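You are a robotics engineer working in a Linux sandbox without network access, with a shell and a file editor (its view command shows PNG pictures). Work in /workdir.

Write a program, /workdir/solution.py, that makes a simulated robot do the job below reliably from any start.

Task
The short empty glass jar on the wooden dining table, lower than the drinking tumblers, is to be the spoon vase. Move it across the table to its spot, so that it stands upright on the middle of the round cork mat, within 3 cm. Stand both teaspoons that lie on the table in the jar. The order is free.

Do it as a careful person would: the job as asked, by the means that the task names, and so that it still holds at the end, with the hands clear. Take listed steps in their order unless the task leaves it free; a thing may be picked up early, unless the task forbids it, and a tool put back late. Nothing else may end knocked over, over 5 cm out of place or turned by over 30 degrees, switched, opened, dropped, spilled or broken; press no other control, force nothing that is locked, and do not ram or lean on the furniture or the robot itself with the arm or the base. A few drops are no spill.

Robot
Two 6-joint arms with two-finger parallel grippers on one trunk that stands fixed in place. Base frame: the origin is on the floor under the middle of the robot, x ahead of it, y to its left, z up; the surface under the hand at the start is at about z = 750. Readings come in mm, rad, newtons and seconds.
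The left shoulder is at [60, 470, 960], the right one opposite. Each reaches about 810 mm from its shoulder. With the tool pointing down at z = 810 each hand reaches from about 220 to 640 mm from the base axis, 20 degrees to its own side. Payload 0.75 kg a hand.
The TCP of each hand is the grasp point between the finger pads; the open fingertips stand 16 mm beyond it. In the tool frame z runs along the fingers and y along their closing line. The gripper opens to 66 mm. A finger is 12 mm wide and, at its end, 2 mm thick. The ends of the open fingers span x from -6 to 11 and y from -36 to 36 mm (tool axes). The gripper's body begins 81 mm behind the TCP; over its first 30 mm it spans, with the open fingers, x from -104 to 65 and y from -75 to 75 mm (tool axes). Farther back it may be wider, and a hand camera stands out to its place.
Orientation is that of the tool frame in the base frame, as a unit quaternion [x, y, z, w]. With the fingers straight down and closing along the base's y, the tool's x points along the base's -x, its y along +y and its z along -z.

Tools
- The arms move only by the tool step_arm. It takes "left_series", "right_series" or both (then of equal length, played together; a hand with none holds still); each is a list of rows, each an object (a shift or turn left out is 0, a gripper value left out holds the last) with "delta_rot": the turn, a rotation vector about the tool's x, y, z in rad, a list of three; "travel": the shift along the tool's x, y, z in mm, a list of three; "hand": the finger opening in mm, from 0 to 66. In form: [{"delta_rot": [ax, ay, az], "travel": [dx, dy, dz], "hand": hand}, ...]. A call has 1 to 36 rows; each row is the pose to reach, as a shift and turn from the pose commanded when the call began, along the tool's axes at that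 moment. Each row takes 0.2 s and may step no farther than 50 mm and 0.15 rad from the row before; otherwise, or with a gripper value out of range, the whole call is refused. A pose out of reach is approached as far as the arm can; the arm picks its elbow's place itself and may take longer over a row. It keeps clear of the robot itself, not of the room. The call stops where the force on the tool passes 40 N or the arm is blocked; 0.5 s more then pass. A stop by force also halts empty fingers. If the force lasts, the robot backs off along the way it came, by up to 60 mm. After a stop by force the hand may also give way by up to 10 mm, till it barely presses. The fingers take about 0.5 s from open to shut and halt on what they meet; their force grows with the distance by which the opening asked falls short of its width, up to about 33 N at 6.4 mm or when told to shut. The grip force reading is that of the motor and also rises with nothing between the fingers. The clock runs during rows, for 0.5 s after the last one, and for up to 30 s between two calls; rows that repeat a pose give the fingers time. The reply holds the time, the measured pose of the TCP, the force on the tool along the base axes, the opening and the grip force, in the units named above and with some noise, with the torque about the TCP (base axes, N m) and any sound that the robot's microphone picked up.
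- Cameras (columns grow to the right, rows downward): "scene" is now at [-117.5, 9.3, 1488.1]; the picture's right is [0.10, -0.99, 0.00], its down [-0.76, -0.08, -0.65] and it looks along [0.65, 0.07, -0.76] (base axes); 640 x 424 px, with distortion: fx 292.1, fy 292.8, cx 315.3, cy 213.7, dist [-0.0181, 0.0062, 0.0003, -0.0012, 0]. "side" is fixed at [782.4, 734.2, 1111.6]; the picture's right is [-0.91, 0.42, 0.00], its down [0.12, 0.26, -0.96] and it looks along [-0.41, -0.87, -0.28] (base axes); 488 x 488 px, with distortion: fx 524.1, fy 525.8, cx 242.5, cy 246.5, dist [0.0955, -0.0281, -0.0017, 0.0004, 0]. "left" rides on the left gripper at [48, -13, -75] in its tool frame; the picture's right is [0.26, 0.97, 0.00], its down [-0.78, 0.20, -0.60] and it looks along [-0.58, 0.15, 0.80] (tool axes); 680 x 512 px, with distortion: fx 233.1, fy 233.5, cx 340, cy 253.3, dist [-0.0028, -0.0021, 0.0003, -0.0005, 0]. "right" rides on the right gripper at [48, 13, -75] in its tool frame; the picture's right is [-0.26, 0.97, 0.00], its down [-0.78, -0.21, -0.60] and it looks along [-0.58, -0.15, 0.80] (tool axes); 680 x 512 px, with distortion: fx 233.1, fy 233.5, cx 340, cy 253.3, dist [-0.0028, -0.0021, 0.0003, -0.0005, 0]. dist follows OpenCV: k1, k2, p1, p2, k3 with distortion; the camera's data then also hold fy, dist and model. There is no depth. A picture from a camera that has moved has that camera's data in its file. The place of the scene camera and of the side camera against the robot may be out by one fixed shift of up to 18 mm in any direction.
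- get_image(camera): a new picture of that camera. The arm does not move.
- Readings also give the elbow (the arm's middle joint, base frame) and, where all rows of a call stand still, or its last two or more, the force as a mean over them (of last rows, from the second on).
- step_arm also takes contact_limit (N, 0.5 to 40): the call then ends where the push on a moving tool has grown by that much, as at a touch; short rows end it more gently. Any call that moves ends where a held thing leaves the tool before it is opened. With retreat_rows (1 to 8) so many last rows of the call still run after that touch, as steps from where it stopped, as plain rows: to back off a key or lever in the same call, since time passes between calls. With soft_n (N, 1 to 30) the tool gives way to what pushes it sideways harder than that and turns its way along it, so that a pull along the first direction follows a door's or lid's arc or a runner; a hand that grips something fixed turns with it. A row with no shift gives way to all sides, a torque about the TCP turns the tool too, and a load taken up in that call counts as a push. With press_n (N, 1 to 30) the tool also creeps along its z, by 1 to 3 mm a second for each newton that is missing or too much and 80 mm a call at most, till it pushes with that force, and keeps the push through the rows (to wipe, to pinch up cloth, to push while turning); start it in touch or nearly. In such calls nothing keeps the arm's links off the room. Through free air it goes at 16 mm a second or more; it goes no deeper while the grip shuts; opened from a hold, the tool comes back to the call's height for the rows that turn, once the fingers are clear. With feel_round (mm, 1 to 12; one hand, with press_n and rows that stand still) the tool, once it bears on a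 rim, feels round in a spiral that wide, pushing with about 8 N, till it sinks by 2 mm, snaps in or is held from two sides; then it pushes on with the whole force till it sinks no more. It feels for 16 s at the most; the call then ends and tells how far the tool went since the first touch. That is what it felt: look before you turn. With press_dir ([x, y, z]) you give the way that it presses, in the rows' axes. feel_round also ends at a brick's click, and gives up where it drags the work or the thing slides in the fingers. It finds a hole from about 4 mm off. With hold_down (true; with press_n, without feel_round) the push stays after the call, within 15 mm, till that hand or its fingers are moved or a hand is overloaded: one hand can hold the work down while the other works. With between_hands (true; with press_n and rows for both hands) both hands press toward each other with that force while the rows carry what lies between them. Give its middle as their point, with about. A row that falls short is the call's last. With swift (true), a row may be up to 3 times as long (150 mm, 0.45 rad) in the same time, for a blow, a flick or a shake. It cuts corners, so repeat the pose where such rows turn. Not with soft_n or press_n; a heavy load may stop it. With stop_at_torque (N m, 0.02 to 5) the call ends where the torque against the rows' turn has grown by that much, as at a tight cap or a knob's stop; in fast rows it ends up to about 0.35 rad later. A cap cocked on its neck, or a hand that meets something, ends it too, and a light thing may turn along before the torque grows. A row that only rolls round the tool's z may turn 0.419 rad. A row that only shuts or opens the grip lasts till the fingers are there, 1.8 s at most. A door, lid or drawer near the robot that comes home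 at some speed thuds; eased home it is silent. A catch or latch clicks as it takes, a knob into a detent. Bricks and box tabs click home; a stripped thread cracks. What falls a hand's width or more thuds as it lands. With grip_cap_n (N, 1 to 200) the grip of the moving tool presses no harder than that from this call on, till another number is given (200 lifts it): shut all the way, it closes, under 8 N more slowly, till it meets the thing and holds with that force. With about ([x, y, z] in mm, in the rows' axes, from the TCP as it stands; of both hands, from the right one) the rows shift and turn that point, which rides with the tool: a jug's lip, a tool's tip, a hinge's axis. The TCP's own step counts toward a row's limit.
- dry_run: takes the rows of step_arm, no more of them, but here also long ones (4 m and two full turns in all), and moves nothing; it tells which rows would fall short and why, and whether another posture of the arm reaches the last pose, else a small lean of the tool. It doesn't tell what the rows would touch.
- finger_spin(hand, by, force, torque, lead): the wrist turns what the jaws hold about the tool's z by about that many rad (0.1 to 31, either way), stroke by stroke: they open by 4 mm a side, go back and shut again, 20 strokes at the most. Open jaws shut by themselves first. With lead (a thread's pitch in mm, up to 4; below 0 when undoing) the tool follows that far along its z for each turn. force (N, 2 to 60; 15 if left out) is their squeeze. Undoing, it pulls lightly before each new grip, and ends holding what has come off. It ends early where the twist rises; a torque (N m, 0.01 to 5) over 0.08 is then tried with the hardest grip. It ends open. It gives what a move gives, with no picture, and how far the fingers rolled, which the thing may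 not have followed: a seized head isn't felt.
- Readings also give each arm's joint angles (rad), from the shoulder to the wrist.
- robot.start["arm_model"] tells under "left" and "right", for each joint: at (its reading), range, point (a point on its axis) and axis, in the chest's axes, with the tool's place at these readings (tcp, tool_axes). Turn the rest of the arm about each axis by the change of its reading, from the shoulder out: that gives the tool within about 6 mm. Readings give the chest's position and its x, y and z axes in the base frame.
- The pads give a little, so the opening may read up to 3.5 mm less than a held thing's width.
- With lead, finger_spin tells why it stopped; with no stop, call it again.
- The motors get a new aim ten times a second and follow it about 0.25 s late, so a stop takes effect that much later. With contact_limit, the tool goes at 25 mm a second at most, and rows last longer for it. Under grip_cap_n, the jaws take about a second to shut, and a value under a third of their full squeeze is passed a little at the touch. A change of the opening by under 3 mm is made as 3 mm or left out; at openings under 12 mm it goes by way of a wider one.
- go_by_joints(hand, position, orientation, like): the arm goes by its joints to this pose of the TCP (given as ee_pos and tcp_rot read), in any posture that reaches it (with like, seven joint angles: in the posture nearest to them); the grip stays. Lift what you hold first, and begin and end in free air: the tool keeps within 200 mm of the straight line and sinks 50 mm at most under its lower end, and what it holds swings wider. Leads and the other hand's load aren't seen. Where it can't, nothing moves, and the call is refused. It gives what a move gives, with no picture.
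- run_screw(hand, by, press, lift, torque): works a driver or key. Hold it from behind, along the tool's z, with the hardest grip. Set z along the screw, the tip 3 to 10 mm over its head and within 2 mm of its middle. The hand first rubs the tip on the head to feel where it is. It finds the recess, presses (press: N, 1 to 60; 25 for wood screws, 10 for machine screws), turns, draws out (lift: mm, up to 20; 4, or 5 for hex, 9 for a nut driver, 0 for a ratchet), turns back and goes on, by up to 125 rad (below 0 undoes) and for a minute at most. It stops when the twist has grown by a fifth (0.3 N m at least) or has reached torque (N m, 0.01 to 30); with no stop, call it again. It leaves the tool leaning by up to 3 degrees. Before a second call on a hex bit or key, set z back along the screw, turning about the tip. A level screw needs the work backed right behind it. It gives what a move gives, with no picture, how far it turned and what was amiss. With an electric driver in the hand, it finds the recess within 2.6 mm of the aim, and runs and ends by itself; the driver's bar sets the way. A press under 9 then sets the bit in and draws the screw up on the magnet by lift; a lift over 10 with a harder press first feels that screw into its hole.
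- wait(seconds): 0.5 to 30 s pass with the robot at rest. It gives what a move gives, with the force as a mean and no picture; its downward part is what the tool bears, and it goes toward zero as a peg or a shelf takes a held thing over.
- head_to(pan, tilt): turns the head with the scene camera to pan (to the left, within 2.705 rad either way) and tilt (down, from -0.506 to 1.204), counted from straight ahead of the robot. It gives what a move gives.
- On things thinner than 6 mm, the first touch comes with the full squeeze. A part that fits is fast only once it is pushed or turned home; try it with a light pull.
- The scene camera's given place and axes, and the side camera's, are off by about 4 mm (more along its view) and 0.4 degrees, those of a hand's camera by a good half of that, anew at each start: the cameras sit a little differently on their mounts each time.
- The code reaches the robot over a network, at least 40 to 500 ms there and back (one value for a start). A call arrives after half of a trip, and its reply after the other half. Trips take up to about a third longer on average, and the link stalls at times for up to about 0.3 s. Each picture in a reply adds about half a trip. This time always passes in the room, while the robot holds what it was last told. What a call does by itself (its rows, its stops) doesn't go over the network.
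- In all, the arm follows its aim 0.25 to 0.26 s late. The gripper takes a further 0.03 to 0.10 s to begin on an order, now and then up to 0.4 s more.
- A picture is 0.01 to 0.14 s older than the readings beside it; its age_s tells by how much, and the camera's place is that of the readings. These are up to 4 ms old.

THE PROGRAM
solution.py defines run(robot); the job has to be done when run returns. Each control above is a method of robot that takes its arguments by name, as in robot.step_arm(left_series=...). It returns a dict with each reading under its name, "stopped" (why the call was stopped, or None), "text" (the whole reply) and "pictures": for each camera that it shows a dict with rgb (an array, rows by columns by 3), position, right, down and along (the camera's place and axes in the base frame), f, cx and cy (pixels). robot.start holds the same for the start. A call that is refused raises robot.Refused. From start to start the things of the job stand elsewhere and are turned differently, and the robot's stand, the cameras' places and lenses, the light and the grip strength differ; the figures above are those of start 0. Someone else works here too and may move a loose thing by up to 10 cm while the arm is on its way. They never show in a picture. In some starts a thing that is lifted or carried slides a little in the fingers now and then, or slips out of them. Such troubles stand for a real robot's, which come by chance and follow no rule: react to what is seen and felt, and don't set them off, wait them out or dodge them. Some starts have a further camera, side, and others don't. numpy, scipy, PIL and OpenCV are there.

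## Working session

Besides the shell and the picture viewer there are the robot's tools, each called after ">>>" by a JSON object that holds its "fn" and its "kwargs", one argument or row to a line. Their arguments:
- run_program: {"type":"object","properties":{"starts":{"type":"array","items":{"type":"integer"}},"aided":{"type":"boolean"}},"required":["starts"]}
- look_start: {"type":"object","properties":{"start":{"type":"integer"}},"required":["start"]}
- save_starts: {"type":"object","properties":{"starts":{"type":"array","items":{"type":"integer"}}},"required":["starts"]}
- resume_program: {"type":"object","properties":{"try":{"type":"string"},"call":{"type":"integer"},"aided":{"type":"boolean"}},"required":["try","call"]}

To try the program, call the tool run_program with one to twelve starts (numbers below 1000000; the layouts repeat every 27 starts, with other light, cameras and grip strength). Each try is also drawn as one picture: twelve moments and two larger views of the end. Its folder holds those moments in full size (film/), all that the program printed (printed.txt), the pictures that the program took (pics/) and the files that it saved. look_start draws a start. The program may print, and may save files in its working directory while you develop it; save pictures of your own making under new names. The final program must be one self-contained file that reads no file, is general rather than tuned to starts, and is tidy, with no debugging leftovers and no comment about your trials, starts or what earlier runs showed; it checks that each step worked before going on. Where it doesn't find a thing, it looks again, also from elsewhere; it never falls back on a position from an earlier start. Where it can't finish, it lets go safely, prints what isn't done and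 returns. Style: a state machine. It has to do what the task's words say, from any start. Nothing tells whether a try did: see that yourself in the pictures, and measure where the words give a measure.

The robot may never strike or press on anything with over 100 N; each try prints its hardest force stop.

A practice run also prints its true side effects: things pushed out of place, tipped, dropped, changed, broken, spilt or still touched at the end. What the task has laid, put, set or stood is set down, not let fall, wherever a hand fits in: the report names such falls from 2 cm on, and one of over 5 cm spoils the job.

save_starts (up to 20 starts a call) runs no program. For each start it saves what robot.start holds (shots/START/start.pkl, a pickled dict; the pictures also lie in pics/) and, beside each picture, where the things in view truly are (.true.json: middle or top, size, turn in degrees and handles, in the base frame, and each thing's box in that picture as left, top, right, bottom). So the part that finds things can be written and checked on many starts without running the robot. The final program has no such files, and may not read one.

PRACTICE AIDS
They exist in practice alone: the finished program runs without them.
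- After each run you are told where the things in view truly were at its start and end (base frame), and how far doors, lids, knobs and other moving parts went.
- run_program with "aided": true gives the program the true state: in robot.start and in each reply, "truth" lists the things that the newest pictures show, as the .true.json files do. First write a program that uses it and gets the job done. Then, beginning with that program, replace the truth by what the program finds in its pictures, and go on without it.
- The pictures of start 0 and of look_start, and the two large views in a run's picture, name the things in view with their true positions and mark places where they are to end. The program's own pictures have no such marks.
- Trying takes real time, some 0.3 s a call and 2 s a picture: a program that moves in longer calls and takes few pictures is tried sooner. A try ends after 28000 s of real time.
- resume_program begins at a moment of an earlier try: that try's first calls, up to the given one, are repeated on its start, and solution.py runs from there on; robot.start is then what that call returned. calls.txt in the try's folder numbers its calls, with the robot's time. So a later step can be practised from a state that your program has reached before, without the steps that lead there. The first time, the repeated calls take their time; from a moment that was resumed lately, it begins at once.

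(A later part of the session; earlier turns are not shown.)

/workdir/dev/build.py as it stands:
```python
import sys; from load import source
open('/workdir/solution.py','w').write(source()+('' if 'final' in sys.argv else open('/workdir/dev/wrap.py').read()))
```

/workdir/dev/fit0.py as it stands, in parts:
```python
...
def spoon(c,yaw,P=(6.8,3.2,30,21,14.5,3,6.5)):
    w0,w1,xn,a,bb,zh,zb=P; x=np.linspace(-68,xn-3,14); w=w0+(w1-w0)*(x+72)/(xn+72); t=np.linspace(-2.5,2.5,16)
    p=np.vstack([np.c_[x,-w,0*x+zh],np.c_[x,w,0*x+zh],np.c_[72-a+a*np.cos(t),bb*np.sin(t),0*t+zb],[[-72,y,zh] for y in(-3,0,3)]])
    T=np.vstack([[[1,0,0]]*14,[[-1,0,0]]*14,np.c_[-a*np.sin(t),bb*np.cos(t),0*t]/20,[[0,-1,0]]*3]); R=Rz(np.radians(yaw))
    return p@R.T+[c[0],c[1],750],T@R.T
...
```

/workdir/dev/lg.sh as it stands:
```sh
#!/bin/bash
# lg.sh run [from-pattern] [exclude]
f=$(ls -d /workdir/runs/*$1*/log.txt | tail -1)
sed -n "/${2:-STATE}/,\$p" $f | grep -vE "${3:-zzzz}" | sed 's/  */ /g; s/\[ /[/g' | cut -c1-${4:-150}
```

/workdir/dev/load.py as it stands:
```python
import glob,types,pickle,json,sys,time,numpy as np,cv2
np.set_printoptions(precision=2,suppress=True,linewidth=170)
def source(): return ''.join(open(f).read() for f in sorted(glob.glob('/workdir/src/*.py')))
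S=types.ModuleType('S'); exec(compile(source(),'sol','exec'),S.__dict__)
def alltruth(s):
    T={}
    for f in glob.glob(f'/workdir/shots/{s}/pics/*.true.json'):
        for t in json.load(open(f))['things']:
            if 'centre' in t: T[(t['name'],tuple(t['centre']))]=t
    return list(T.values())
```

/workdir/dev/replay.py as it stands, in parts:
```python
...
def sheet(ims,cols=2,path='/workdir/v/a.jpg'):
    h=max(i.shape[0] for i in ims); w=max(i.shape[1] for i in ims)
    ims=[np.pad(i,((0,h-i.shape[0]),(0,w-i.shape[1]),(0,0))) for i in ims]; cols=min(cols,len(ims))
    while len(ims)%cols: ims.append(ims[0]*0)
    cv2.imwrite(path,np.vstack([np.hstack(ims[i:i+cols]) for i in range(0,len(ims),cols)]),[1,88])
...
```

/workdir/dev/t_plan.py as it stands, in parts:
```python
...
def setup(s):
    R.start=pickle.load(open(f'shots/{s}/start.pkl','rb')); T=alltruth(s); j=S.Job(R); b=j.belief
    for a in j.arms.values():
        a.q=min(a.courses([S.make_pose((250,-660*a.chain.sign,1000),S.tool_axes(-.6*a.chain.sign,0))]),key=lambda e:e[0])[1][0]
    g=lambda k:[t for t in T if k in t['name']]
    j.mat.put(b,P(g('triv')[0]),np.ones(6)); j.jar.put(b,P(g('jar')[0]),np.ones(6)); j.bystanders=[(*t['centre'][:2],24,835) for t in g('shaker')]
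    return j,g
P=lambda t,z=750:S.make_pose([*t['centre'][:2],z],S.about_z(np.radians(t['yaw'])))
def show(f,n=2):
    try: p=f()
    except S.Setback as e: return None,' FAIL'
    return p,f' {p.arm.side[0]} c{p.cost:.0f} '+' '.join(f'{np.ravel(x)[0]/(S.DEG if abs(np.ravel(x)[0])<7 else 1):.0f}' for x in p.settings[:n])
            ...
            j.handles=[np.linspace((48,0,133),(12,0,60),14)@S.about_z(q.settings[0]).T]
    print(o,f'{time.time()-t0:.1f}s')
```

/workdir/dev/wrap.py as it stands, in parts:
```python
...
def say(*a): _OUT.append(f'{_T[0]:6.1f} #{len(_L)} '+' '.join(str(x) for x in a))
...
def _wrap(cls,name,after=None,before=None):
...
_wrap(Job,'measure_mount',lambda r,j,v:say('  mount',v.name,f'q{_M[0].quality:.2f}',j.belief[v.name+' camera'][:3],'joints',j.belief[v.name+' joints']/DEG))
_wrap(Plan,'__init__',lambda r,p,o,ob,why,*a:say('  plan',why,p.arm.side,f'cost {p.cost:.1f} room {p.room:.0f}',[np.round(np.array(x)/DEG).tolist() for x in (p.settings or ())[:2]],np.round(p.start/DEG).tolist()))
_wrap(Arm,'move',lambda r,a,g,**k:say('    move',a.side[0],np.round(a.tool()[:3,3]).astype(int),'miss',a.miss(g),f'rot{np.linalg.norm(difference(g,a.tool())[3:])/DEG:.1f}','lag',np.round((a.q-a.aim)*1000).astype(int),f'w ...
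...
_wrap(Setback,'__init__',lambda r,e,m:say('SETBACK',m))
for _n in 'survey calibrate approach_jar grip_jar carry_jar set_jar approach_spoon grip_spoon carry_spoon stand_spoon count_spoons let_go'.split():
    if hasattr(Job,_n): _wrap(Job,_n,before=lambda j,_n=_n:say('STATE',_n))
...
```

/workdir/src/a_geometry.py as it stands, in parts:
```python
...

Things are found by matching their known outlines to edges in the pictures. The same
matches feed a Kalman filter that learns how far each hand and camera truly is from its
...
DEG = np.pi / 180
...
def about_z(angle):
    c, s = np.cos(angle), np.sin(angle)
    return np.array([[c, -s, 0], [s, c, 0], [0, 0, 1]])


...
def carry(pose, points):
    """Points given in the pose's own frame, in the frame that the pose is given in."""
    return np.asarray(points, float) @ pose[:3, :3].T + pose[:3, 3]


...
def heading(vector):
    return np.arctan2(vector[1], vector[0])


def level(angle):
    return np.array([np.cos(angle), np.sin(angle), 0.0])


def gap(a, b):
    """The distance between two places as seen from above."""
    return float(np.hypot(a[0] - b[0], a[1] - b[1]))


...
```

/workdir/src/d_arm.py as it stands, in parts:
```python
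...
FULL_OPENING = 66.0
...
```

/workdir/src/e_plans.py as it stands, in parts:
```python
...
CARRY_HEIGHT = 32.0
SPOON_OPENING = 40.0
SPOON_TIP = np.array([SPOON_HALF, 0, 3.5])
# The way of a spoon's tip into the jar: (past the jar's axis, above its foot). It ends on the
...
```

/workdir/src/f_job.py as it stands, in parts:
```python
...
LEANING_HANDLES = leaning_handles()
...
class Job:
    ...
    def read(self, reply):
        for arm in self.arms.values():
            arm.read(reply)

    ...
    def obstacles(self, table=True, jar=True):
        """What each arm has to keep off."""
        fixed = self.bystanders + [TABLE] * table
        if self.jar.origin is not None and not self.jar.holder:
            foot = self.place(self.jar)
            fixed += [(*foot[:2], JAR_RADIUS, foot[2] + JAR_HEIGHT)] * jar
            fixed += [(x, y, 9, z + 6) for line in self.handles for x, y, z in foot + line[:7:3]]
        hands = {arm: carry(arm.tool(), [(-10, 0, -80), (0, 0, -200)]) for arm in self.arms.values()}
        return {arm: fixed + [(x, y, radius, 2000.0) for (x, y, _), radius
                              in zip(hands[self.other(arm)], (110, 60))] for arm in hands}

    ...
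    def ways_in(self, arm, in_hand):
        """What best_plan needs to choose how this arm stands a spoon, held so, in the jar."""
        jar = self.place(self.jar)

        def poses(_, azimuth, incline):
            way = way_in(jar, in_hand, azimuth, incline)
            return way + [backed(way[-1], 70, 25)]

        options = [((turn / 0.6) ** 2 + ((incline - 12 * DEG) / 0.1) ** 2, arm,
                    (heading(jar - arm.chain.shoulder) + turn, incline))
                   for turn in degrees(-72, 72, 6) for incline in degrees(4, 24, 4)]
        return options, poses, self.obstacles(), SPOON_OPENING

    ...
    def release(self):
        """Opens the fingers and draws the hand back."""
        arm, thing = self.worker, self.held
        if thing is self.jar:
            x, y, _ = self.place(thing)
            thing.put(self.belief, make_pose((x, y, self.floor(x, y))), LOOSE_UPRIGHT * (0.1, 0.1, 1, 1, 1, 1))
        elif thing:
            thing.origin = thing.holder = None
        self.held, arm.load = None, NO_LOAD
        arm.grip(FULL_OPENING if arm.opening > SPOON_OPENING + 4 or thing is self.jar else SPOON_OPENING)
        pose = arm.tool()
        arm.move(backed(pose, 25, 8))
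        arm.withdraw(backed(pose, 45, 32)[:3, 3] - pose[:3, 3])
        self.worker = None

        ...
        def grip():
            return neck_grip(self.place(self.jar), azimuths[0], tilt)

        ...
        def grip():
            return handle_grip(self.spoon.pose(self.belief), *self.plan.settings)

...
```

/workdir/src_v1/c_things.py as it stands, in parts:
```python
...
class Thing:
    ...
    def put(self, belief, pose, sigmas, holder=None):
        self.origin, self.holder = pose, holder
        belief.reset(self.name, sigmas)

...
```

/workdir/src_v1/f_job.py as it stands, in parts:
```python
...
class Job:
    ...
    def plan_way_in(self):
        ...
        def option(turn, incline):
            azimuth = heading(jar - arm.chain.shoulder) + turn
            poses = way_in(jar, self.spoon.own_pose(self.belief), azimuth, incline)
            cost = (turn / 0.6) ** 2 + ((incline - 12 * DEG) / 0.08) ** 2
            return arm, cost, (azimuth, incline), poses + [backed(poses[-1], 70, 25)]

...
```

```bash
cd /workdir && python3 - <<'E'
p='src/e_plans.py'; s=open(p).read()
s=s.replace("SPOON_OPENING = 40.0\n","SPOON_OPENING, RELEASE_OPENING = 40.0, 26.0\n")
open(p,'w').write(s)
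p='src/f_job.py'; s=open(p).read()
s=s.replace("return options, poses, self.obstacles(), SPOON_OPENING","return options, poses, self.obstacles(), RELEASE_OPENING")
s=s.replace("(x, y, 9, z + 6) for line","(x, y, 3, z + 6) for line")
s=s.replace("arm.grip(FULL_OPENING if arm.opening > SPOON_OPENING + 4 or thing is self.jar else SPOON_OPENING)","arm.grip(FULL_OPENING if thing is self.jar or arm.opening > 45 else max(arm.opening, RELEASE_OPENING))")
s=s.replace("((incline - 12 * DEG) / 0.1) ** 2","((incline - 12 * DEG) / 0.08) ** 2")
open(p,'w').write(s)
E
cat > dev/t_plan2.py <<'E'
from t_plan import *
rng=np.random.default_rng(int(sys.argv[1])); out=[]
for s in range(27):
  j,g=setup(s); b=j.belief; m=g('triv')[0]; j.jar.put(b,P(m,762),np.ones(6))
  for t in g('spoon'):
    while True:
        p=P(t); p[:3,3]+=S.level(rng.uniform(0,7))*rng.uniform(50,100); p[:3,:3]=p[:3,:3]@S.about_z(rng.uniform(-.4,.4))
        pts=S.carry(p,[(x,0,0) for x in range(-72,73,12)])
        if min(S.gap(x,m['centre']) for x in pts)>85 and all(S.gap(x,o)>35 for x in pts for o in j.bystanders): break
    j.spoon.put(b,p,np.ones(6)); t0=time.time(); pl,x=show(j.plan_spoon,4)
    if not pl or pl.cost>15 or pl.settings[0]!=-52 or pl.settings[2]: print(s,np.round(p[:2,3]),f'yaw {S.heading(p[:,0])/S.DEG:.0f} jar {S.gap(p[:,3],m["centre"]):.0f}',x,f'{time.time()-t0:.1f}s')
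E
python3 dev/t_plan2.py 0 > /tmp/a & python3 dev/t_plan2.py 1 > /tmp/b; wait; cat /tmp/a /tmp/b
```

```text
0 [579. 180.] yaw 89 jar 230  l c17 -52 -16 0 6 1.1s
1 [695. 170.] yaw -112 jar 239  FAIL 0.2s
9 [676. 137.] yaw -92 jar 212  l c63 -52 36 0 30 0.2s
10 [ 588. -273.] yaw 93 jar 236  r c55 -34 -16 0 18 3.7s
14 [604. 204.] yaw 79 jar 260  l c22 -52 -20 0 12 1.5s
20 [ 682. -199.] yaw -177 jar 252  FAIL 0.3s
1 [669. 113.] yaw -87 jar 177  FAIL 0.3s
2 [350. 238.] yaw -36 jar 267  l c7 -52 0 180 0 0.4s
8 [656. 266.] yaw -116 jar 307  l c48 -52 -28 0 -24 1.3s
9 [720. 153.] yaw -72 jar 253  l c62 -52 36 0 30 0.2s
10 [ 576. -287.] yaw 113 jar 239  r c36 -34 -20 0 6 3.9s
20 [ 695. -110.] yaw -154 jar 184  FAIL 0.2s
24 [567. 130.] yaw 92 jar 213  l c18 -52 -24 0 6 2.0s
25 [535. 129.] yaw 51 jar 199  l c19 -52 20 180 -6 0.3s
```

```bash
cd /workdir && python3 - <<'E'
p='dev/wrap.py'; s=open(p).read()
import re
a=s.index("_wrap(Plan,"); b=s.index("\n",a)
s=s[:a]+'''_wrap(Job,'choose',lambda p,j,why,*a:say('  plan',why,p.arm.side,f'cost {p.cost:.1f}',[int(np.round(np.ravel(x)[0]/(DEG if abs(np.ravel(x)[0])<7 else 1))) for x in p.settings[:4]],np.round(p.start/DEG).astype(int)))
_wrap(Job,'note_bystanders',lambda r,j,*a:say('  bystanders',[tuple(int(x) for x in o[:3]) for o in j.bystanders],'true',[t['centre'][:2] for k in ('salt shaker','pepper shaker') for t in _TRUTH.get(k,[])]))
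_cb=clearest_bars
def clearest_bars(bars,least):
    cp=[(a,b.copy(),c) for a,b,c in bars]; o=[]
    for i in itertools.islice(_cb(cp,0.),3): o.append(' '.join(f'{b[i].mean():.2f}' for _,b,_ in cp)+f' {LEANING_HANDLES[i,0].round()}')
    say('  bars',*o,'true',[t['centre'] for t in _TRUTH.get('teaspoon',[])]); return _cb(bars,least)
_wrap(Arm,'aim_at',lambda r,a,q:say('    aim_at',a.side))'''+s[b:]
s=s.replace("for _n in 'survey","for _n in 'begin survey")
open(p,'w').write(s)
E
python3 dev/build.py
```

```text
(no output)
```

>>> {"fn": "run_program", "kwargs": {
  "starts": [27,29,30,32],
  "aided": true
}}

```text
start 27: the program ran to its end; ended at 613 s after 274 calls; force stops 0; side effects: none; picture: runs/010_start27/film.png
truly, at the start (base frame, mm): empty jelly jar middle [579.0, -223.0, 794.0], turned 29.0 degrees; cork trivet middle [616.0, -47.0, 756.0], turned 16.0 degrees; teaspoon middle [595.0, 241.0, 753.0], turned 110.0 degrees; teaspoon middle [452.0, -275.0, 753.0], turned -54.0 degrees; napkin middle [360.0, -550.0, 752.0], its own corners [[436.0, -627.0, 751.0], [437.0, -620.0, 752.0], [431.0, -622.0, 753.0], [430.0, -623.0, 754.0]], 26% lying open; fork middle [500.0, -530.0, 752.0], turned 90.0 degrees; salt shaker middle [720.0, -270.0, 792.0], turned 90.0 degrees
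truly, at the end (base frame, mm): empty jelly jar middle [617.0, -46.0, 806.0], turned 11.0 degrees; cork trivet middle [616.0, -47.0, 756.0], turned 16.0 degrees; teaspoon middle [595.0, 241.0, 753.0], turned 110.0 degrees; teaspoon middle [461.0, -271.0, 753.0], turned -59.0 degrees; tumbler middle [760.0, 30.0, 808.0], turned 90.0 degrees; pepper shaker middle [720.0, -210.0, 792.0], turned 90.0 degrees; salt shaker middle [720.0, -270.0, 792.0], turned 90.0 degrees; fork middle [500.0, -530.0, 752.0], turned 90.0 degrees; napkin middle [360.0, -550.0, 752.0], its own corners [[436.0, -627.0, 751.0], [437.0, -620.0, 752.0], [431.0, -622.0, 753.0], [430.0, -623.0, 754.0]], 26% lying open; tumbler middle [780.0, -370.0, 808.0], turned 90.0 degrees; supper plate middle [650.0, -530.0, 761.0], turned 90.0 degrees; napkin middle [950.0, 130.0, 752.0], its own corners [[1026.0, 53.0, 751.0], [1027.0, 60.0, 752.0], [1021.0, 58.0, 753.0], [1020.0, 57.0, 754.0]], 26% lying open
Setback: the spoon does not show in the fingers.
Setback: the spoon does not show in the fingers.
Setback: the spoon does not show in the fingers.
Setback: the spoon does not show in the fingers.
Setback: the spoon does not show in the fingers.
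Not done: only 0 of the 2 teaspoons seen standing in the jar

start 29: the program ran to its end; ended at 242 s after 107 calls; force stops 0; side effects: none; picture: runs/010_start29/film.png
truly, at the start (base frame, mm): empty jelly jar middle [468.0, -442.0, 794.0], turned -74.0 degrees; cork trivet middle [436.0, -15.0, 756.0], turned 168.0 degrees; teaspoon middle [407.0, 240.0, 753.0], turned -32.0 degrees; window stand middle [3260.0, 2450.0, 390.0], turned 0.0 degrees; teaspoon middle [386.0, -208.0, 753.0], turned 157.0 degrees; salt shaker middle [518.0, -320.0, 792.0], turned 90.0 degrees; napkin middle [410.0, -600.0, 752.0], its own corners [[486.0, -677.0, 751.0], [487.0, -670.0, 752.0], [481.0, -672.0, 753.0], [480.0, -673.0, 754.0]], 26% lying open; pepper shaker middle [518.0, -260.0, 792.0], turned 90.0 degrees; fork middle [550.0, -580.0, 752.0], turned 90.0 degrees
truly, at the end (base frame, mm): empty jelly jar middle [435.0, -14.0, 806.0], turned -58.0 degrees; cork trivet middle [436.0, -15.0, 756.0], turned 168.0 degrees; teaspoon middle [407.0, 240.0, 753.0], turned -32.0 degrees; teaspoon middle [443.0, -13.0, 828.0], turned 180.0 degrees; napkin middle [410.0, -600.0, 752.0], its own corners [[486.0, -677.0, 751.0], [487.0, -670.0, 752.0], [481.0, -672.0, 753.0], [480.0, -673.0, 754.0]], 26% lying open; fork middle [550.0, -580.0, 752.0], turned 90.0 degrees
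Setback: no hand can get at the spoon.
The jar is on the mat, with both teaspoons.

start 30: the program ran to its end; ended at 301 s after 123 calls; force stops 0; side effects: none; picture: runs/010_start30/film.png
truly, at the start (base frame, mm): empty jelly jar middle [375.0, -340.0, 794.0], turned 89.0 degrees; cork trivet middle [415.0, -65.0, 756.0], turned 106.0 degrees; teaspoon middle [364.0, 140.0, 753.0], turned -35.0 degrees; teaspoon middle [367.0, -190.0, 753.0], turned 180.0 degrees; salt shaker middle [567.0, -270.0, 792.0], turned 90.0 degrees; pepper shaker middle [567.0, -210.0, 792.0], turned 90.0 degrees; napkin middle [410.0, -550.0, 752.0], its own corners [[486.0, -627.0, 751.0], [487.0, -620.0, 752.0], [481.0, -622.0, 753.0], [480.0, -623.0, 754.0]], 26% lying open
truly, at the end (base frame, mm): empty jelly jar middle [415.0, -63.0, 806.0], turned 86.0 degrees; cork trivet middle [415.0, -65.0, 756.0], turned 106.0 degrees; teaspoon middle [364.0, 140.0, 753.0], turned -35.0 degrees; window stand middle [3260.0, 2500.0, 390.0], turned 0.0 degrees; teaspoon middle [367.0, -190.0, 753.0], turned 180.0 degrees; napkin middle [410.0, -550.0, 752.0], its own corners [[486.0, -627.0, 751.0], [487.0, -620.0, 752.0], [481.0, -622.0, 753.0], [480.0, -623.0, 754.0]], 26% lying open; fork middle [550.0, -530.0, 752.0], turned 90.0 degrees
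Setback: the fingers have not shut on the spoon.
Setback: no hand can get at the spoon.
Setback: no hand can get at the spoon.
Setback: no hand can get at the spoon.
Setback: no hand can get at the spoon.
Setback: no hand can get at the spoon.
Not done: only 0 of the 2 teaspoons seen standing in the jar

start 32: the program ran to its end; ended at 347 s after 150 calls; force stops 0; side effects: none; picture: runs/010_start32/film.png
truly, at the start (base frame, mm): empty jelly jar middle [651.0, -299.0, 794.0], turned -141.0 degrees; cork trivet middle [485.0, 5.0, 756.0], turned -109.0 degrees; teaspoon middle [531.0, 247.0, 753.0], turned -161.0 degrees; window stand middle [3210.0, 2500.0, 390.0], turned 0.0 degrees; teaspoon middle [449.0, -218.0, 753.0], turned 116.0 degrees; napkin middle [360.0, -550.0, 752.0], its own corners [[436.0, -627.0, 751.0], [437.0, -620.0, 752.0], [431.0, -622.0, 753.0], [430.0, -623.0, 754.0]], 26% lying open
truly, at the end (base frame, mm): empty jelly jar middle [486.0, 4.0, 806.0], turned -116.0 degrees; cork trivet middle [485.0, 5.0, 756.0], turned -109.0 degrees; teaspoon middle [531.0, 247.0, 753.0], turned -161.0 degrees; window stand middle [3210.0, 2500.0, 390.0], turned 0.0 degrees; teaspoon middle [490.0, 12.0, 829.0], turned -126.0 degrees; napkin middle [360.0, -550.0, 752.0], its own corners [[436.0, -627.0, 751.0], [437.0, -620.0, 752.0], [431.0, -622.0, 753.0], [430.0, -623.0, 754.0]], 26% lying open; fork middle [500.0, -530.0, 752.0], turned 90.0 degrees
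Setback: the jar does not show where it was.
Setback: the spoon does not show in the fingers.
The jar is on the mat, with both teaspoons.
```

```bash
cd /workdir; for r in 010_start29 010_start32; do echo == $r; dev/lg.sh $r "STATE set_jar" "move|swing|grip |plan a place" 250; done; echo == 30; dev/lg.sh 010_start30 "STATE set_jar" "move|swing|plan a place" 200 | head -40
```

```text
== 010_start29
 92.8 #39 STATE set_jar
 98.2 #41 search left mat 0.77@436,-14 0.24@428,-140 0.23@504,-140
 98.2 #41 track left mat True q0.97 v1.00 at [435.9 -14. 755.8] err [-0.1 1. -0.2] 
 103.7 #46 touch True [0.7 -1.4 -1.2]
 109.0 #50 search left jar 0.60@435,-13 0.24@451,-36 0.22@416,4
 109.0 #50 track left jar True q0.74 v1.00 at [435.3 -13.6 806.1] err [0.3 0.4 0.1] 
 109.0 #50 STATE survey
 121.2 #53 search scene mat 0.82@438,-14 0.17@426,-32 0.17@426,-32
 121.2 #53 track scene mat True q1.00 v1.00 at [435.7 -13.6 755.7] err [-0.3 1.4 -0.3] 
 121.2 #53 search scene jar 0.68@435,-14 0.13@448,-27 0.13@420,-41
 121.2 #53 track scene jar True q0.94 v1.00 at [435. -13.8 806. ] err [0. 0.2 0. ] 
 121.2 #53 search scene spoon 0.80@405,242 0.66@388,-208 0.47@448,-596
 121.2 #53 track scene spoon True q0.94 v1.00 at [386.8 -207.6 753.5] err [0.8 0.4 0.5] yaw 0.2 
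 121.2 #53 STATE approach_spoon
 121.2 #53 plan the spoon right cost 3.4 [-52, -8, 0, 0] [44 13 99 -10 65 69]
 129.7 #56 search right spoon 0.71@387,-208 0.23@450,-246 0.21@486,-217
 129.7 #56 track right spoon True q1.00 v1.00 at [386.6 -207.4 753.5] err [0.6 0.6 0.5] yaw -0.2 
 129.7 #56 search right shaker 0.46@516,-259 0.36@491,-247 0.32@313,-174
 129.7 #56 search right tumbler 0.78@363,-167 0.77@301,-175 0.53@322,-160
 129.7 #56 bystanders [(513, -257, 24), (574, 555, 24), (396, 553, 24), (656, 561, 35), (815, -409, 35), (628, 543, 35), (363, -166, 35), (301, -174, 35), (322, -159, 35)] true [[518.0, -320.0], [518.0, -260.0]]
 129.7 #56 plan the spoon right cost 13.0 [-52, 8, 0, 0] [31 23 85 5 77 53]
 129.7 #56 STATE grip_spoon
 134.9 #59 track right spoon True q0.96 v0.64 at [386.9 -207.1 753.5] err [0.9 0.9 0.5] yaw -0.2 
 136.6 #61 track right spoon True q1.00 v0.58 at [386.9 -207. 753.6] err [0.9 1. 0.6] yaw -0.3 
 141.4 #65 touch True [0.4 -1.2 -1.7]
 144.7 #67 STATE carry_spoon
 144.7 #67 plan the jar's mouth right cost 3.2 [27, 12] [61 18 91 97 -33 -87]
 156.5 #70 STATE stand_spoon
 163.6 #73 search left jar 0.59@436,-11 0.26@433,-43 0.23@444,17
 163.6 #73 track left jar True q0.72 v0.94 at [435.1 -13.1 806.1] err [0.1 0.9 0.1] 
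 163.6 #73 track left spoon True q0.68 v1.00 MOVED at [444.6 -12.2 1022. ] err [0.6 0.8 19. ] inhand [-16.2 -3.9 -4.4 10. 4.1 -6.8]
 166.6 #76 search left jar 0.67@436,-10 0.26@432,-39 0.21@443,17
 166.6 #76 track left jar True q0.77 v0.91 at [435. -13. 806.1] err [-0. 1. 0.1] 
 166.6 #76 track left spoon True q0.80 v1.00 at [440.2 -2.4 933.8] err [1.2 3.6 15.8] inhand [-16.1 -3.2 -2.3 15.1 3. -5.1]
 178.4 #84 STATE count_spoons
 190.7 #89 search left jar 0.66@434,-12 0.32@453,-30 0.22@409,-35
 190.7 #89 track left jar True q0.82 v1.00 at [435.3 -12.5 806.1] err [0.3 1.5 0.1] 
 196.4 #91 search right jar 0.67@433,-13 0.27@451,3 0.23@393,-5
 196.4 #91 track right jar True q0.82 v1.00 at [435.3 -12.4 806.1] err [0.3 1.6 0.1] 
 202.0 #93 bars 1.00 1.00 1.00 [39. -2. 127.] 0.11 0.69 0.67 [37. -17. 131.] 0.46 0.38 0.36 [32. 23. 133.] true [[407.0, 240.0, 753.0], [443.0, -13.0, 828.0]]
 202.0 #93 STATE survey
 202.0 #94 search scene mat 0.78@438,-12 0.17@426,-30 0.17@426,-30
 202.0 #94 track scene mat True q0.97 v1.00 at [436.1 -12.4 755.7] err [0.1 2.6 -0.3] 
 202.0 #94 search scene jar 0.68@428,-13 0.28@456,-39 0.23@422,-34
 202.0 #94 track scene jar True q0.94 v1.00 at [435.1 -12.5 806. ] err [0.1 1.5 0. ] 
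 202.0 #94 search scene spoon 0.81@406,243 0.47@449,-594 0.46@344,-596
 202.0 #94 track scene spoon True q1.00 v1.00 at [405.8 242.4 753.5] err [-1.2 2.4 0.5] yaw -0.5 
 202.0 #94 STATE approach_spoon
 202.0 #94 plan the spoon left cost 7.7 [-52, 0, 180, 0] [32 18 91 3 72 2]
 211.9 #97 search left spoon 0.80@408,242 0.19@494,366 0.19@338,306
 211.9 #97 track left spoon True q1.00 v1.00 at [406.9 242.4 753.5] err [-0.1 2.4 0.5] yaw -0.9 
 211.9 #97 search left shaker 0.23@410,248 0.20@350,283 0.18@435,213
 211.9 #97 search left tumbler 0.85@392,278 0.33@422,261 0.33@378,233
 211.9 #97 bystanders [(513, -257, 24), (574, 555, 24), (396, 553, 24), (656, 561, 35), (815, -409, 35), (628, 543, 35), (363, -166, 35), (301, -174, 35), (322, -159, 35), (391, 278, 35)] true [[518.0, -320.0], [518.0, -260.0]]
 211.9 #97 SETBACK no hand can get at the spoon
 211.9 #97 STATE let_go
 211.9 #97 STATE survey
 218.2 #99 search scene mat 0.78@439,-13 0.17@427,-31 0.17@427,-31
 218.2 #99 track scene mat True q0.97 v1.00 at [436.6 -12.5 755.8] err [0.6 2.5 -0.2] 
 218.2 #99 search scene jar 0.66@428,-13 0.28@455,-40 0.22@421,-34
 218.2 #99 track scene jar True q0.91 v1.00 at [435.4 -12.7 806. ] err [0.4 1.3 0. ] 
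 218.2 #99 STATE count_spoons
 229.4 #102 search left jar 0.69@434,-11 0.31@453,-31 0.20@409,-34
 229.4 #102 track left jar True q0.74 v1.00 at [435.4 -12.6 806. ] err [0.4 1.4 0. ] 
 235.1 #104 search right jar 0.63@434,-13 0.26@451,3 0.21@393,1
 235.1 #104 track right jar True q0.88 v1.00 at [435.4 -12.6 806. ] err [0.4 1.4 0. ] 
 240.7 #106 bars 1.00 1.00 1.00 [44. 1. 125.] 0.19 0.64 0.68 [38. -17. 130.] 0.49 0.35 0.38 [32. 23. 133.] true [[407.0, 240.0, 753.0], [443.0, -13.0, 828.0]]
 240.7 #106 STATE survey
 240.7 #107 search scene mat 0.78@439,-12 0.18@427,-30 0.18@427,-30
 240.7 #107 track scene mat True q0.97 v1.00 at [436.6 -12.5 755.8] err [0.6 2.5 -0.2] 
 240.7 #107 search scene jar 0.67@429,-13 0.27@456,-40 0.21@420,-33
 240.7 #107 track scene jar True q0.91 v1.00 at [435.3 -12.6 806. ] err [0.3 1.4 0. ] 
 240.7 #107 cpu 18.027255289000003
== 010_start32
 124.7 #52 STATE set_jar
 130.2 #54 search left mat 0.80@483,6 0.24@493,-118 0.22@495,-50
 130.2 #54 track left mat True q0.95 v1.00 at [482.9 6.3 755.9] err [-2.1 1.3 -0.1] 
 137.1 #59 touch True [-0.9 0.5 -3.3]
 143.2 #63 search left jar 0.65@483,6 0.21@500,-15 0.21@451,38
 143.2 #63 track left jar True q0.74 v1.00 at [483.9 5.3 806.1] err [-2.1 1.3 0.1] 
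 143.2 #63 STATE survey
 156.3 #66 search scene mat 0.80@483,6 0.25@475,-2 0.25@475,-2
 156.3 #66 track scene mat True q1.00 v1.00 at [482.6 6.4 755.9] err [-2.4 1.4 -0.1] 
 156.3 #66 search scene jar 0.60@485,5 0.10@464,-14 0.10@464,-14
 156.3 #66 track scene jar True q0.91 v1.00 at [483.7 5. 806. ] err [-2.3 1. 0. ] 
 156.3 #66 search scene spoon 0.80@529,247 0.72@449,-217 0.50@400,-546
 156.3 #66 track scene spoon True q0.86 v1.00 at [450.1 -217.1 753.5] err [1.1 0.9 0.5] yaw -0.2 
 156.3 #66 STATE approach_spoon
 156.3 #66 plan the spoon right cost 3.5 [-52, 0, 0, 0] [29 23 82 5 75 91]
 165.3 #69 search right spoon 0.78@448,-216 0.21@396,-151 0.17@527,-236
 165.3 #69 track right spoon True q1.00 v1.00 at [449.6 -216.8 753.5] err [0.6 1.2 0.5] yaw 0.9 
 165.3 #69 search right shaker 0.34@448,-191 0.30@435,-149 0.18@393,-173
 165.3 #69 search right tumbler 0.76@424,-220 0.75@434,-150 0.71@453,-205
 165.3 #69 bystanders [(577, 564, 35), (733, -247, 35), (757, -217, 35), (423, -220, 35), (434, -150, 35), (452, -205, 35)] true [[765.0, -270.0], [765.0, -210.0]]
 165.3 #69 plan the spoon right cost 7.4 [-52, 32, 0, 0] [5 33 79 35 82 57]
 171.1 #72 search right spoon 0.62@449,-217 0.21@440,-179 0.15@410,-221
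 171.1 #72 track right spoon True q0.92 v1.00 at [449.7 -216.9 753.6] err [0.7 1.1 0.6] yaw 1.0 
 171.1 #72 STATE grip_spoon
 175.8 #75 track right spoon True q1.00 v1.00 at [449.7 -216.9 753.6] err [0.7 1.1 0.6] yaw 1.1 
 178.0 #77 track right spoon True q1.00 v0.81 at [449.5 -216.9 753.5] err [0.5 1.1 0.5] yaw 1.1 
 183.7 #81 touch True [-1.2 -0.1 -1.2]
 187.5 #83 STATE carry_spoon
 187.5 #83 plan the jar's mouth right cost 2.3 [54, 12] [44 31 55 13 49 -15]
 196.4 #85 STATE stand_spoon
 203.6 #88 search left jar 0.57@483,9 0.27@491,-22 0.25@472,35
 203.6 #88 track left jar True q0.80 v0.88 at [483.1 5.3 806.1] err [-2.9 1.3 0.1] 
 203.6 #88 track left spoon False q0.60 v1.00 at [487.7 10.9 1001. ] err [-3.3 0.9 2. ] inhand [0. 0. 0. 0. 0. 0.]
 203.6 #88 SETBACK the spoon does not show in the fingers
 203.6 #88 STATE let_go
 223.7 #97 touch True [-2.7 -0.6 0.3]
 229.0 #100 STATE survey
 239.4 #103 search scene mat 0.80@482,7 0.25@474,-1 0.25@474,-1
 239.4 #103 track scene mat True q1.00 v1.00 at [482. 6.5 755.9] err [-3. 1.5 -0.1] 
 239.4 #103 search scene jar 0.61@484,5 0.10@470,-12 0.10@470,-12
 239.4 #103 track scene jar True q0.91 v1.00 at [483. 5.1 806. ] err [-3. 1.1 0. ] 
 239.4 #103 STATE count_spoons
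 253.2 #107 search left jar 0.66@482,6 0.24@499,-8 0.19@452,35
 253.2 #107 track left jar True q0.68 v1.00 at [482.9 5.2 806. ] err [-3.1 1.2 0. ] 
 259.5 #109 search right jar 0.71@481,4 0.22@500,20 0.21@441,49
 259.5 #109 track right jar True q0.82 v1.00 at [482.8 5.1 806.1] err [-3.2 1.1 0.1] 
 265.9 #111 bars 0.01 0.12 0.73 [-38. 19. 127.] 0.31 0.09 0.38 [-37. -19. 131.] 0.23 0.09 0.27 [39. -11. 132.] true [[531.0, 247.0, 753.0], [454.0, -217.0, 753.0]]
 265.9 #111 STATE survey
 265.9 #112 search scene mat 0.80@482,7 0.25@474,-1 0.25@474,-1
 265.9 #112 track scene mat True q1.00 v1.00 at [481.8 6.5 755.9] err [-3.2 1.5 -0.1] 
 265.9 #112 search scene jar 0.61@484,6 0.11@469,-13 0.11@469,-13
 265.9 #112 track scene jar True q0.91 v1.00 at [482.8 5. 806. ] err [-3.2 1. 0. ] 
 265.9 #112 search scene spoon 0.79@528,247 0.74@454,-215 0.50@400,-545
 265.9 #112 track scene spoon True q0.89 v1.00 at [453.9 -215. 753.5] err [-0.1 2. 0.5] yaw -0.0 
 265.9 #112 STATE approach_spoon
 265.9 #112 plan the spoon right cost 7.6 [-52, 32, 0, 0] [5 33 79 36 82 58]
 275.2 #115 search right spoon 0.61@453,-215 0.24@405,-122 0.18@340,-228
 275.2 #115 track right spoon True q0.94 v1.00 at [453.8 -215.2 753.5] err [-0.2 1.8 0.5] yaw 0.7 
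 275.2 #115 search right shaker 0.16@429,-218 0.16@473,-274 0.16@479,-212
 275.2 #115 search right tumbler 0.36@513,-316 0.34@515,-253 0.31@548,-316
 275.2 #115 bystanders [(577, 564, 35), (733, -247, 35), (757, -217, 35), (423, -220, 35), (434, -150, 35), (452, -205, 35)] true [[765.0, -270.0], [765.0, -210.0]]
 275.2 #115 plan the spoon right cost 7.0 [-52, 32, 0, 0] [5 34 78 35 83 58]
 275.2 #115 STATE grip_spoon
 280.3 #118 track right spoon True q1.00 v1.00 at [453.7 -215. 753.5] err [-0.3 2. 0.5] yaw 0.8 
 282.4 #120 track right spoon True q1.00 v0.81 at [453.7 -215.2 753.5] err [-0.3 1.8 0.5] yaw 0.8 
 288.3 #124 touch True [-1.9 -0.8 -1.5]
 292.0 #126 STATE carry_spoon
 292.0 #126 plan the jar's mouth right cost 2.3 [54, 12] [44 30 55 13 49 -15]
 300.8 #128 STATE stand_spoon
 307.9 #131 search left jar 0.61@482,7 0.25@490,-24 0.25@471,35
 307.9 #131 track left jar True q0.73 v0.88 at [482.4 4.8 806. ] err [-3.6 0.8 0. ] 
 307.9 #131 track left spoon True q0.64 v1.00 at [487.4 13.2 1003.8] err [-1.6 2.2 0.8] inhand [-1.2 -0.2 1.7 -0.2 1.7 -0.3]
 311.3 #134 search left jar 0.62@482,7 0.27@489,-14 0.25@470,35
 311.3 #134 track left jar True q0.71 v0.82 at [482.2 4.7 806.1] err [-3.8 0.7 0.1] 
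 311.3 #134 track left spoon True q0.64 v1.00 at [485.8 11.5 933.6] err [-3.2 1.5 0.6] inhand [-0.5 -0.3 1.2 0.5 1.2 -0.8]
 324.4 #141 STATE count_spoons
 332.8 #145 search left jar 0.68@482,4 0.23@498,-7 0.19@453,33
 332.8 #145 track left jar True q0.76 v1.00 at [482. 4.7 806.1] err [-4. 0.7 0.1] 
 339.0 #147 search right jar 0.69@482,3 0.26@498,24 0.21@441,46
 339.0 #147 track right jar True q0.79 v1.00 at [482. 4.7 806.1] err [-4. 0.7 0.1] 
 345.4 #149 bars 1.00 1.00 1.00 [26. 35. 127.] 0.42 0.71 0.80 [33. 19. 127.] 0.42 0.42 0.00 [-38. -18. 127.] true [[531.0, 247.0, 753.0], [490.0, 12.0, 829.0]]
 345.4 #149 STATE survey
 345.4 #150 search scene mat 0.77@481,6 0.23@473,-2 0.23@473,-2
 345.4 #150 track scene mat True q0.97 v1.00 at [481.1 6.1 755.8] err [-3.9 1.1 -0.2] 
 345.4 #150 search scene jar 0.57@482,5 0.14@469,-12 0.14@469,-12
 345.4 #150 track scene jar True q0.91 v1.00 at [481.8 4.6 806. ] err [-4.2 0.6 0. ] 
 345.4 #150 cpu 19.736652534
== 30
 82.9 #37 STATE set_jar
 88.9 #39 search left mat 0.78@413,-66 0.25@389,-98 0.23@439,-122
 88.9 #39 track left mat True q0.95 v1.00 at [412.9 -66.5 755.9] err [-2.1 -1.5 -0.1] 
 92.9 #43 touch True [0.3 -2.3 -3.3]
 94.3 #44 grip right 66.0 66.0
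 97.6 #47 search left jar 0.59@413,-65 0.25@429,-89 0.17@366,-57
 97.6 #47 track left jar True q0.71 v1.00 at [413.2 -65. 806.1] err [-1.8 -2. 0.1] 
 97.6 #47 STATE survey
 109.5 #50 search scene mat 0.61@413,-66 0.31@405,-74 0.31@405,-74
 109.5 #50 track scene mat True q0.88 v1.00 at [412.7 -66.1 755.8] err [-2.3 -1.1 -0.2] 
 109.5 #50 search scene jar 0.62@408,-65 0.18@393,-86 0.18@393,-86
 109.5 #50 track scene jar True q0.94 v1.00 at [412.8 -64.9 806.1] err [-2.2 -1.9 0.1] 
 109.5 #50 search scene spoon 0.81@360,140 0.55@367,-194 0.53@339,-550
 109.5 #50 track scene spoon True q0.97 v1.00 at [360.5 139.3 753.5] err [-3.5 -0.7 0.5] yaw 0.1 
 109.5 #50 STATE approach_spoon
 109.5 #50 plan the spoon left cost 3.9 [-52, -4, 0, 0] [48 22 84 0 76 -165]
 123.0 #53 grip left 66.0 66.0
 123.0 #54 search left spoon 0.80@361,138 0.22@229,99 0.20@397,5
 123.0 #54 track left spoon True q1.00 v1.00 at [360.4 139.1 753.5] err [-3.6 -0.9 0.5] yaw 0.2 
 123.0 #54 search left shaker 0.37@373,-22 0.32@217,41 0.31@405,76
 123.0 #54 search left tumbler 0.61@437,99 0.53@375,98 0.52@385,133
 123.0 #54 bystanders [(554, -219, 24), (437, 99, 35), (375, 98, 35), (384, 133, 35)] true [[567.0, -270.0], [567.0, -210.0]]
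 123.0 #54 plan the spoon left cost 13.4 [-52, 20, 0, 6] [57 0 123 -15 39 -140]
 126.7 #56 search left spoon 0.67@361,138 0.16@356,175 0.14@339,102
 126.7 #56 track left spoon True q1.00 v1.00 at [359.6 139.4 753.6] err [-4.4 -0.6 0.6] yaw 0.3 
 126.7 #56 STATE grip_spoon
 128.5 #57 grip left 40.0 40.0
 130.7 #59 track left spoon True q1.00 v0.89 at [359.6 139.2 753.6] err [-4.4 -0.8 0.6] yaw 0.3 
 132.1 #61 track left spoon True q1.00 v0.72 at [359.6 139.2 753.6] err [-4.4 -0.8 0.6] yaw 0.4 
 134.8 #64 touch True [0. 0.9 -10.2]
 136.1 #65 grip left 0.0 0.0
 136.1 #65 SETBACK the fingers have not shut on the spoon
 136.1 #65 STATE let_go
 139.0 #67 grip left 26.0 25.9
 142.3 #69 STATE survey
 152.2 #72 search scene mat 0.61@412,-66 0.30@404,-74 0.30@404,-74
 152.2 #72 track scene mat True q0.88 v1.00 at [412.2 -66. 755.7] err [-2.8 -1. -0.3] 
 152.2 #72 search scene jar 0.64@407,-65 0.18@396,-86 0.18@396,-86
 152.2 #72 track scene jar True q0.94 v1.00 at [411.9 -64.5 806.1] err [-3.1 -1.5 0.1] 
 152.2 #72 STATE count_spoons
```

```bash
cd /workdir && dev/lg.sh 010_start27 "STATE set_jar" "move|swing|grip |plan a place|search|track scene|STATE" 170 | grep -E "spoon|mouth" | head -22; cat > dev/pics.py <<'E'
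from load import *
from replay import sheet
# pics.py zoom crop cols run:n,n ...
z=float(sys.argv[1]); ims=[]
for a in sys.argv[4:]:
    run,ns=a.split(':'); st,L=pickle.load(open(glob.glob(f'runs/*{run}/log.pkl')[0],'rb'))
    for n in map(int,ns.split(',')):
        cam,p=list(L[n-1][2]['pictures'].items())[0]; im=np.asarray(p['rgb'])[...,2::-1].astype(np.uint8)
        c=eval(sys.argv[2]); zz=z
        if isinstance(c,dict): c,zz=c['scene' if cam=='scene' else 'hand']
        if c: x,y,w,h=c; im=im[y:y+h,x:x+w]
        im=cv2.resize(im,None,fx=zz,fy=zz,interpolation=cv2.INTER_CUBIC); cv2.putText(im,f'{run[-2:]} {n} {cam}',(4,14),0,.5,(0,255,255)); ims.append(im)
sheet(ims,int(sys.argv[3]))
E
```

```text
 125.5 #55 plan the spoon right cost 4.2 [-52, -4, 0, 0] [26 19 89 3 73 -102]
 136.1 #58 track right spoon True q1.00 v1.00 at [450.8 -275.1 753.5] err [-1.2 -0.1 0.5] yaw -0.2 
 136.1 #58 plan the spoon right cost 12.1 [-52, 32, 0, 0] [55 27 90 -33 76 -61]
 142.0 #61 track right spoon True q1.00 v1.00 at [451.3 -274.9 753.5] err [-0.7 0.1 0.5] yaw -0.3 
 146.3 #64 track right spoon True q1.00 v1.00 at [451.3 -274.7 753.5] err [-0.7 0.3 0.5] yaw -0.3 
 148.1 #66 track right spoon True q1.00 v0.83 at [451.2 -274.8 753.5] err [-0.8 0.2 0.5] yaw -0.3 
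 155.2 #71 plan the jar's mouth right cost 8.2 [25, 4] [41 40 44 -20 45 22]
 167.7 #75 track left spoon False q0.32 v1.00 at [615. -48.9 1003.1] err [-3. -0.9 1.1] inhand [0. 0. 0. 0. 0. 0.]
 167.7 #75 SETBACK the spoon does not show in the fingers
 230.3 #100 plan the spoon right cost 12.4 [-52, 32, 0, 0] [55 28 89 -32 77 -61]
 243.3 #104 track right spoon True q0.97 v1.00 at [454. -273.3 753.5] err [-0. -0.3 0.5] yaw -0.6 
 243.3 #104 plan the spoon right cost 11.9 [-52, 32, 0, 0] [55 28 89 -33 77 -61]
 248.3 #107 track right spoon True q1.00 v1.00 at [453.9 -273.1 753.5] err [-0.1 -0.1 0.5] yaw -0.6 
 250.1 #109 track right spoon True q1.00 v0.83 at [453.8 -273.2 753.5] err [-0.2 -0.2 0.5] yaw -0.6 
 258.1 #115 plan the jar's mouth right cost 8.0 [49, 4] [34 39 44 17 45 -23]
 270.2 #119 track left spoon True q0.80 v1.00 at [615.9 -51.8 1016.8] err [-2.1 -3.8 13.8] inhand [-7.1 -0.4 -7.1 3.3 0.1 -1.2]
 273.2 #122 track left spoon False q0.36 v1.00 at [614.5 -50.1 934.3] err [-1.5 -4.1 13.3] inhand [-7. -0.4 -7. 3.3 0.1 -1.2]
 273.2 #122 SETBACK the spoon does not show in the fingers
 334.7 #146 plan the spoon right cost 12.9 [-52, 28, 0, 0] [52 26 89 -29 76 -64]
 347.8 #150 track right spoon True q1.00 v1.00 at [454.5 -271.6 753.5] err [-0.5 -0.6 0.5] yaw 0.0 
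 347.8 #150 plan the spoon right cost 12.3 [-52, 28, 0, 0] [52 26 88 -29 76 -64]
 352.8 #153 track right spoon True q1.00 v1.00 at [454.4 -271.4 753.5] err [-0.6 -0.4 0.5] yaw -0.0 
```

```bash
cd /workdir && python3 dev/pics.py 1 "{'hand':((230,50,220,290),1.6),'scene':((270,100,110,145),3.2)}" 4 010_start27:75,119,122,120 010_start29:73,74,76,77 010_start32:88,131,134,135
```

```text
(no output)
```

View /workdir/v/a.jpg

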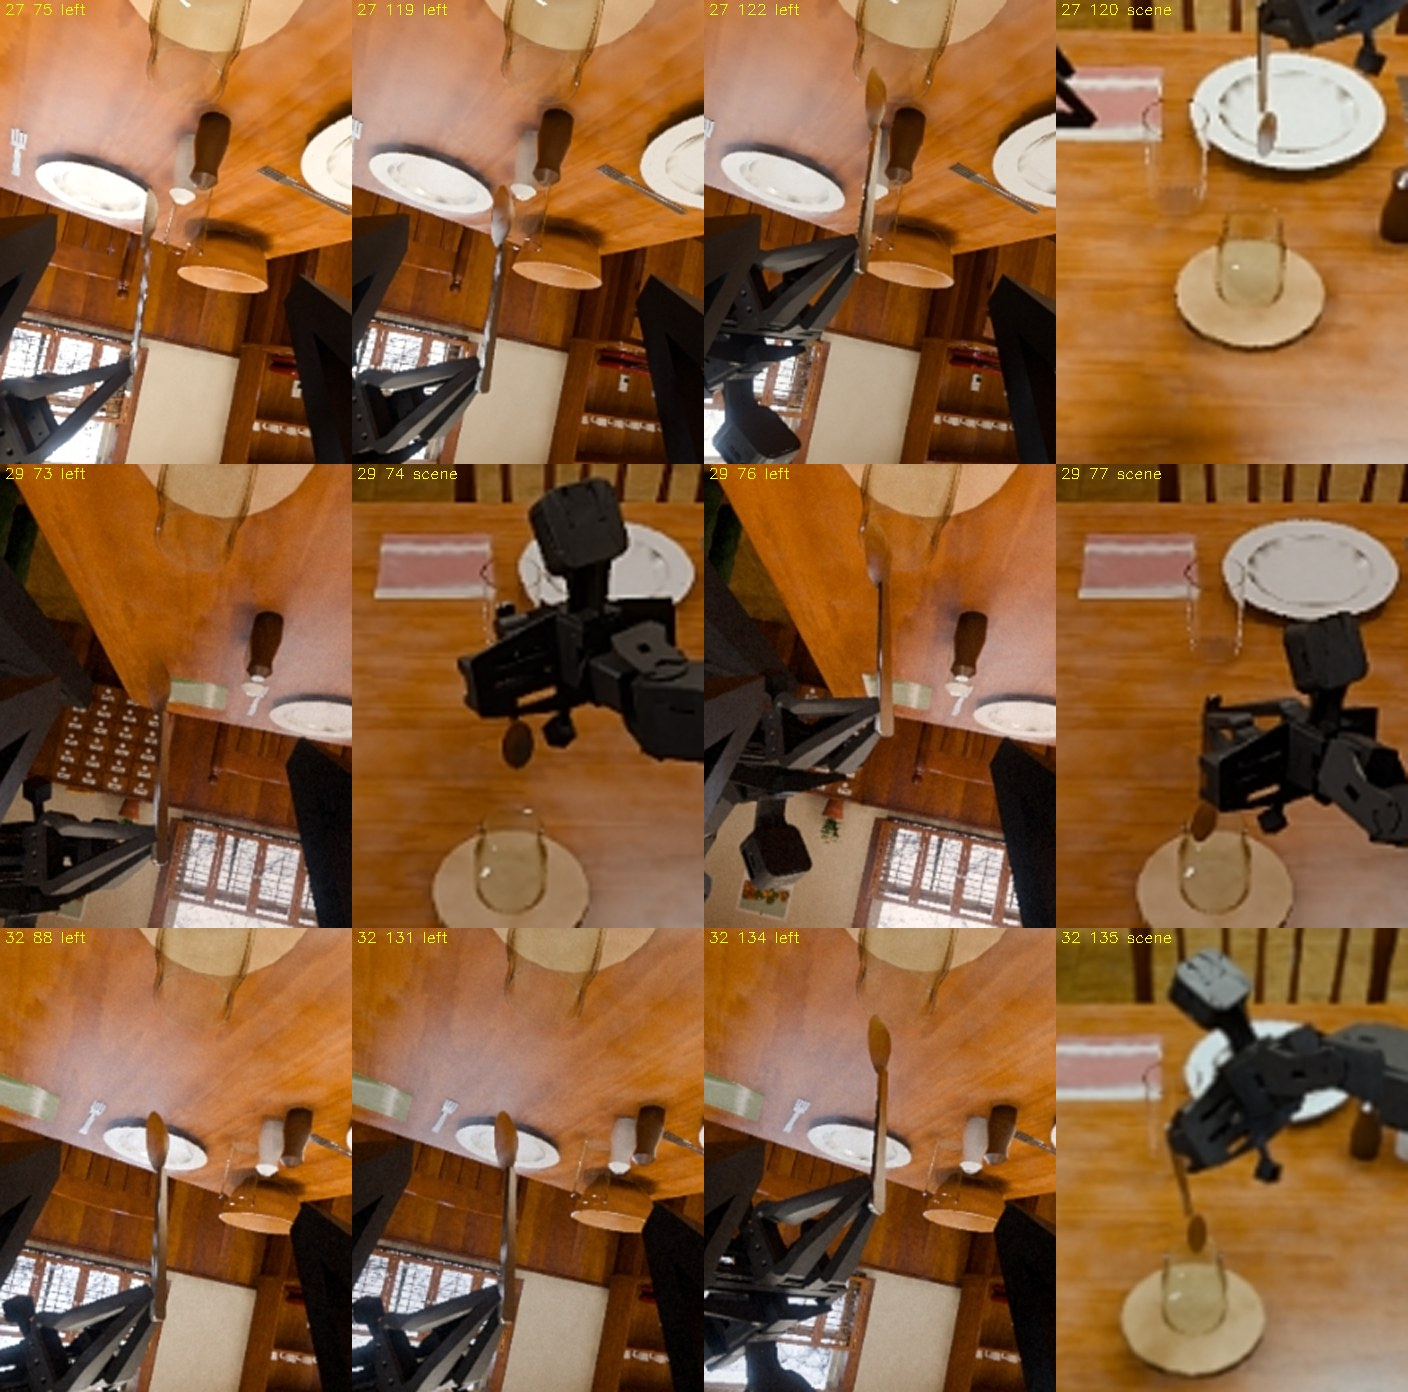

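```bash
cd /workdir && cat > /tmp/x.py <<'E'
import sys; sys.path.insert(0,'dev')
from load import *
from replay import sheet
ims=[]
for run,a,b in (('010_start27',119,122),('010_start27',120,None),('010_start29',73,76),('010_start29',74,77),('010_start32',131,134),('010_start32',132,135),('008_start1',162,170),('008_start1',92,101)):
    st,L=pickle.load(open(f'runs/{run}/log.pkl','rb'))
    if b is None: a,b=max(i+1 for i,x in enumerate(L[:100]) if x[0]=='get_image' and x[1]['camera']=='scene'),120
    cam,p=list(L[a-1][2]['pictures'].items())[0]; q=L[b-1][2]['pictures'][cam]
    A,B=[np.log(cv2.GaussianBlur(np.asarray(x['rgb'],np.float32),(0,0),.8)+20) for x in (p,q)]
    d=np.linalg.norm(A-B,axis=-1); print(run,cam,np.median(d),np.median(A-B,axis=(0,1)))
    (x,y,w,h),z=((270,100,110,145),3.2) if cam=='scene' else ((230,50,220,290),1.6)
    ims.append(cv2.cvtColor(cv2.resize((255*np.tanh(d/.3)).astype(np.uint8)[y:y+h,x:x+w],None,fx=z,fy=z),cv2.COLOR_GRAY2BGR))
sheet(ims,4)
print([t for t in L[100][2]['truth'] if t['name']=='teaspoon'])
E
python3 /tmp/x.py
```

```text
010_start27 left 0.06349022 [0.03 0.03 0.02]
010_start27 scene 0.03579522 [0. 0. 0.]
010_start29 left 0.102927014 [-0.06 -0.05 -0.05]
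010_start29 scene 0.018573415 [-0. -0.  0.]
010_start32 left 0.05779004 [-0.02 -0.02 -0.01]
010_start32 scene 0.019319557 [-0. -0. -0.]
008_start1 left 0.1523484 [-0.09 -0.08 -0.04]
008_start1 right 0.063369274 [0.01 0.01 0.01]
[{'name': 'teaspoon', 'centre': [598.0, -51.0, 934.0], 'size': [144.0, 29.0, 7.0], 'yaw': 150.0, 'tilt': 84, 'foot_top_z': [861.0, 1006.0]}, {'name': 'teaspoon', 'centre': [464.0, -160.0, 753.0], 'size': [144.0, 29.0, 7.0], 'yaw': 88.0, 'tilt': 0, 'foot_top_z': [750.0, 757.0]}]
```

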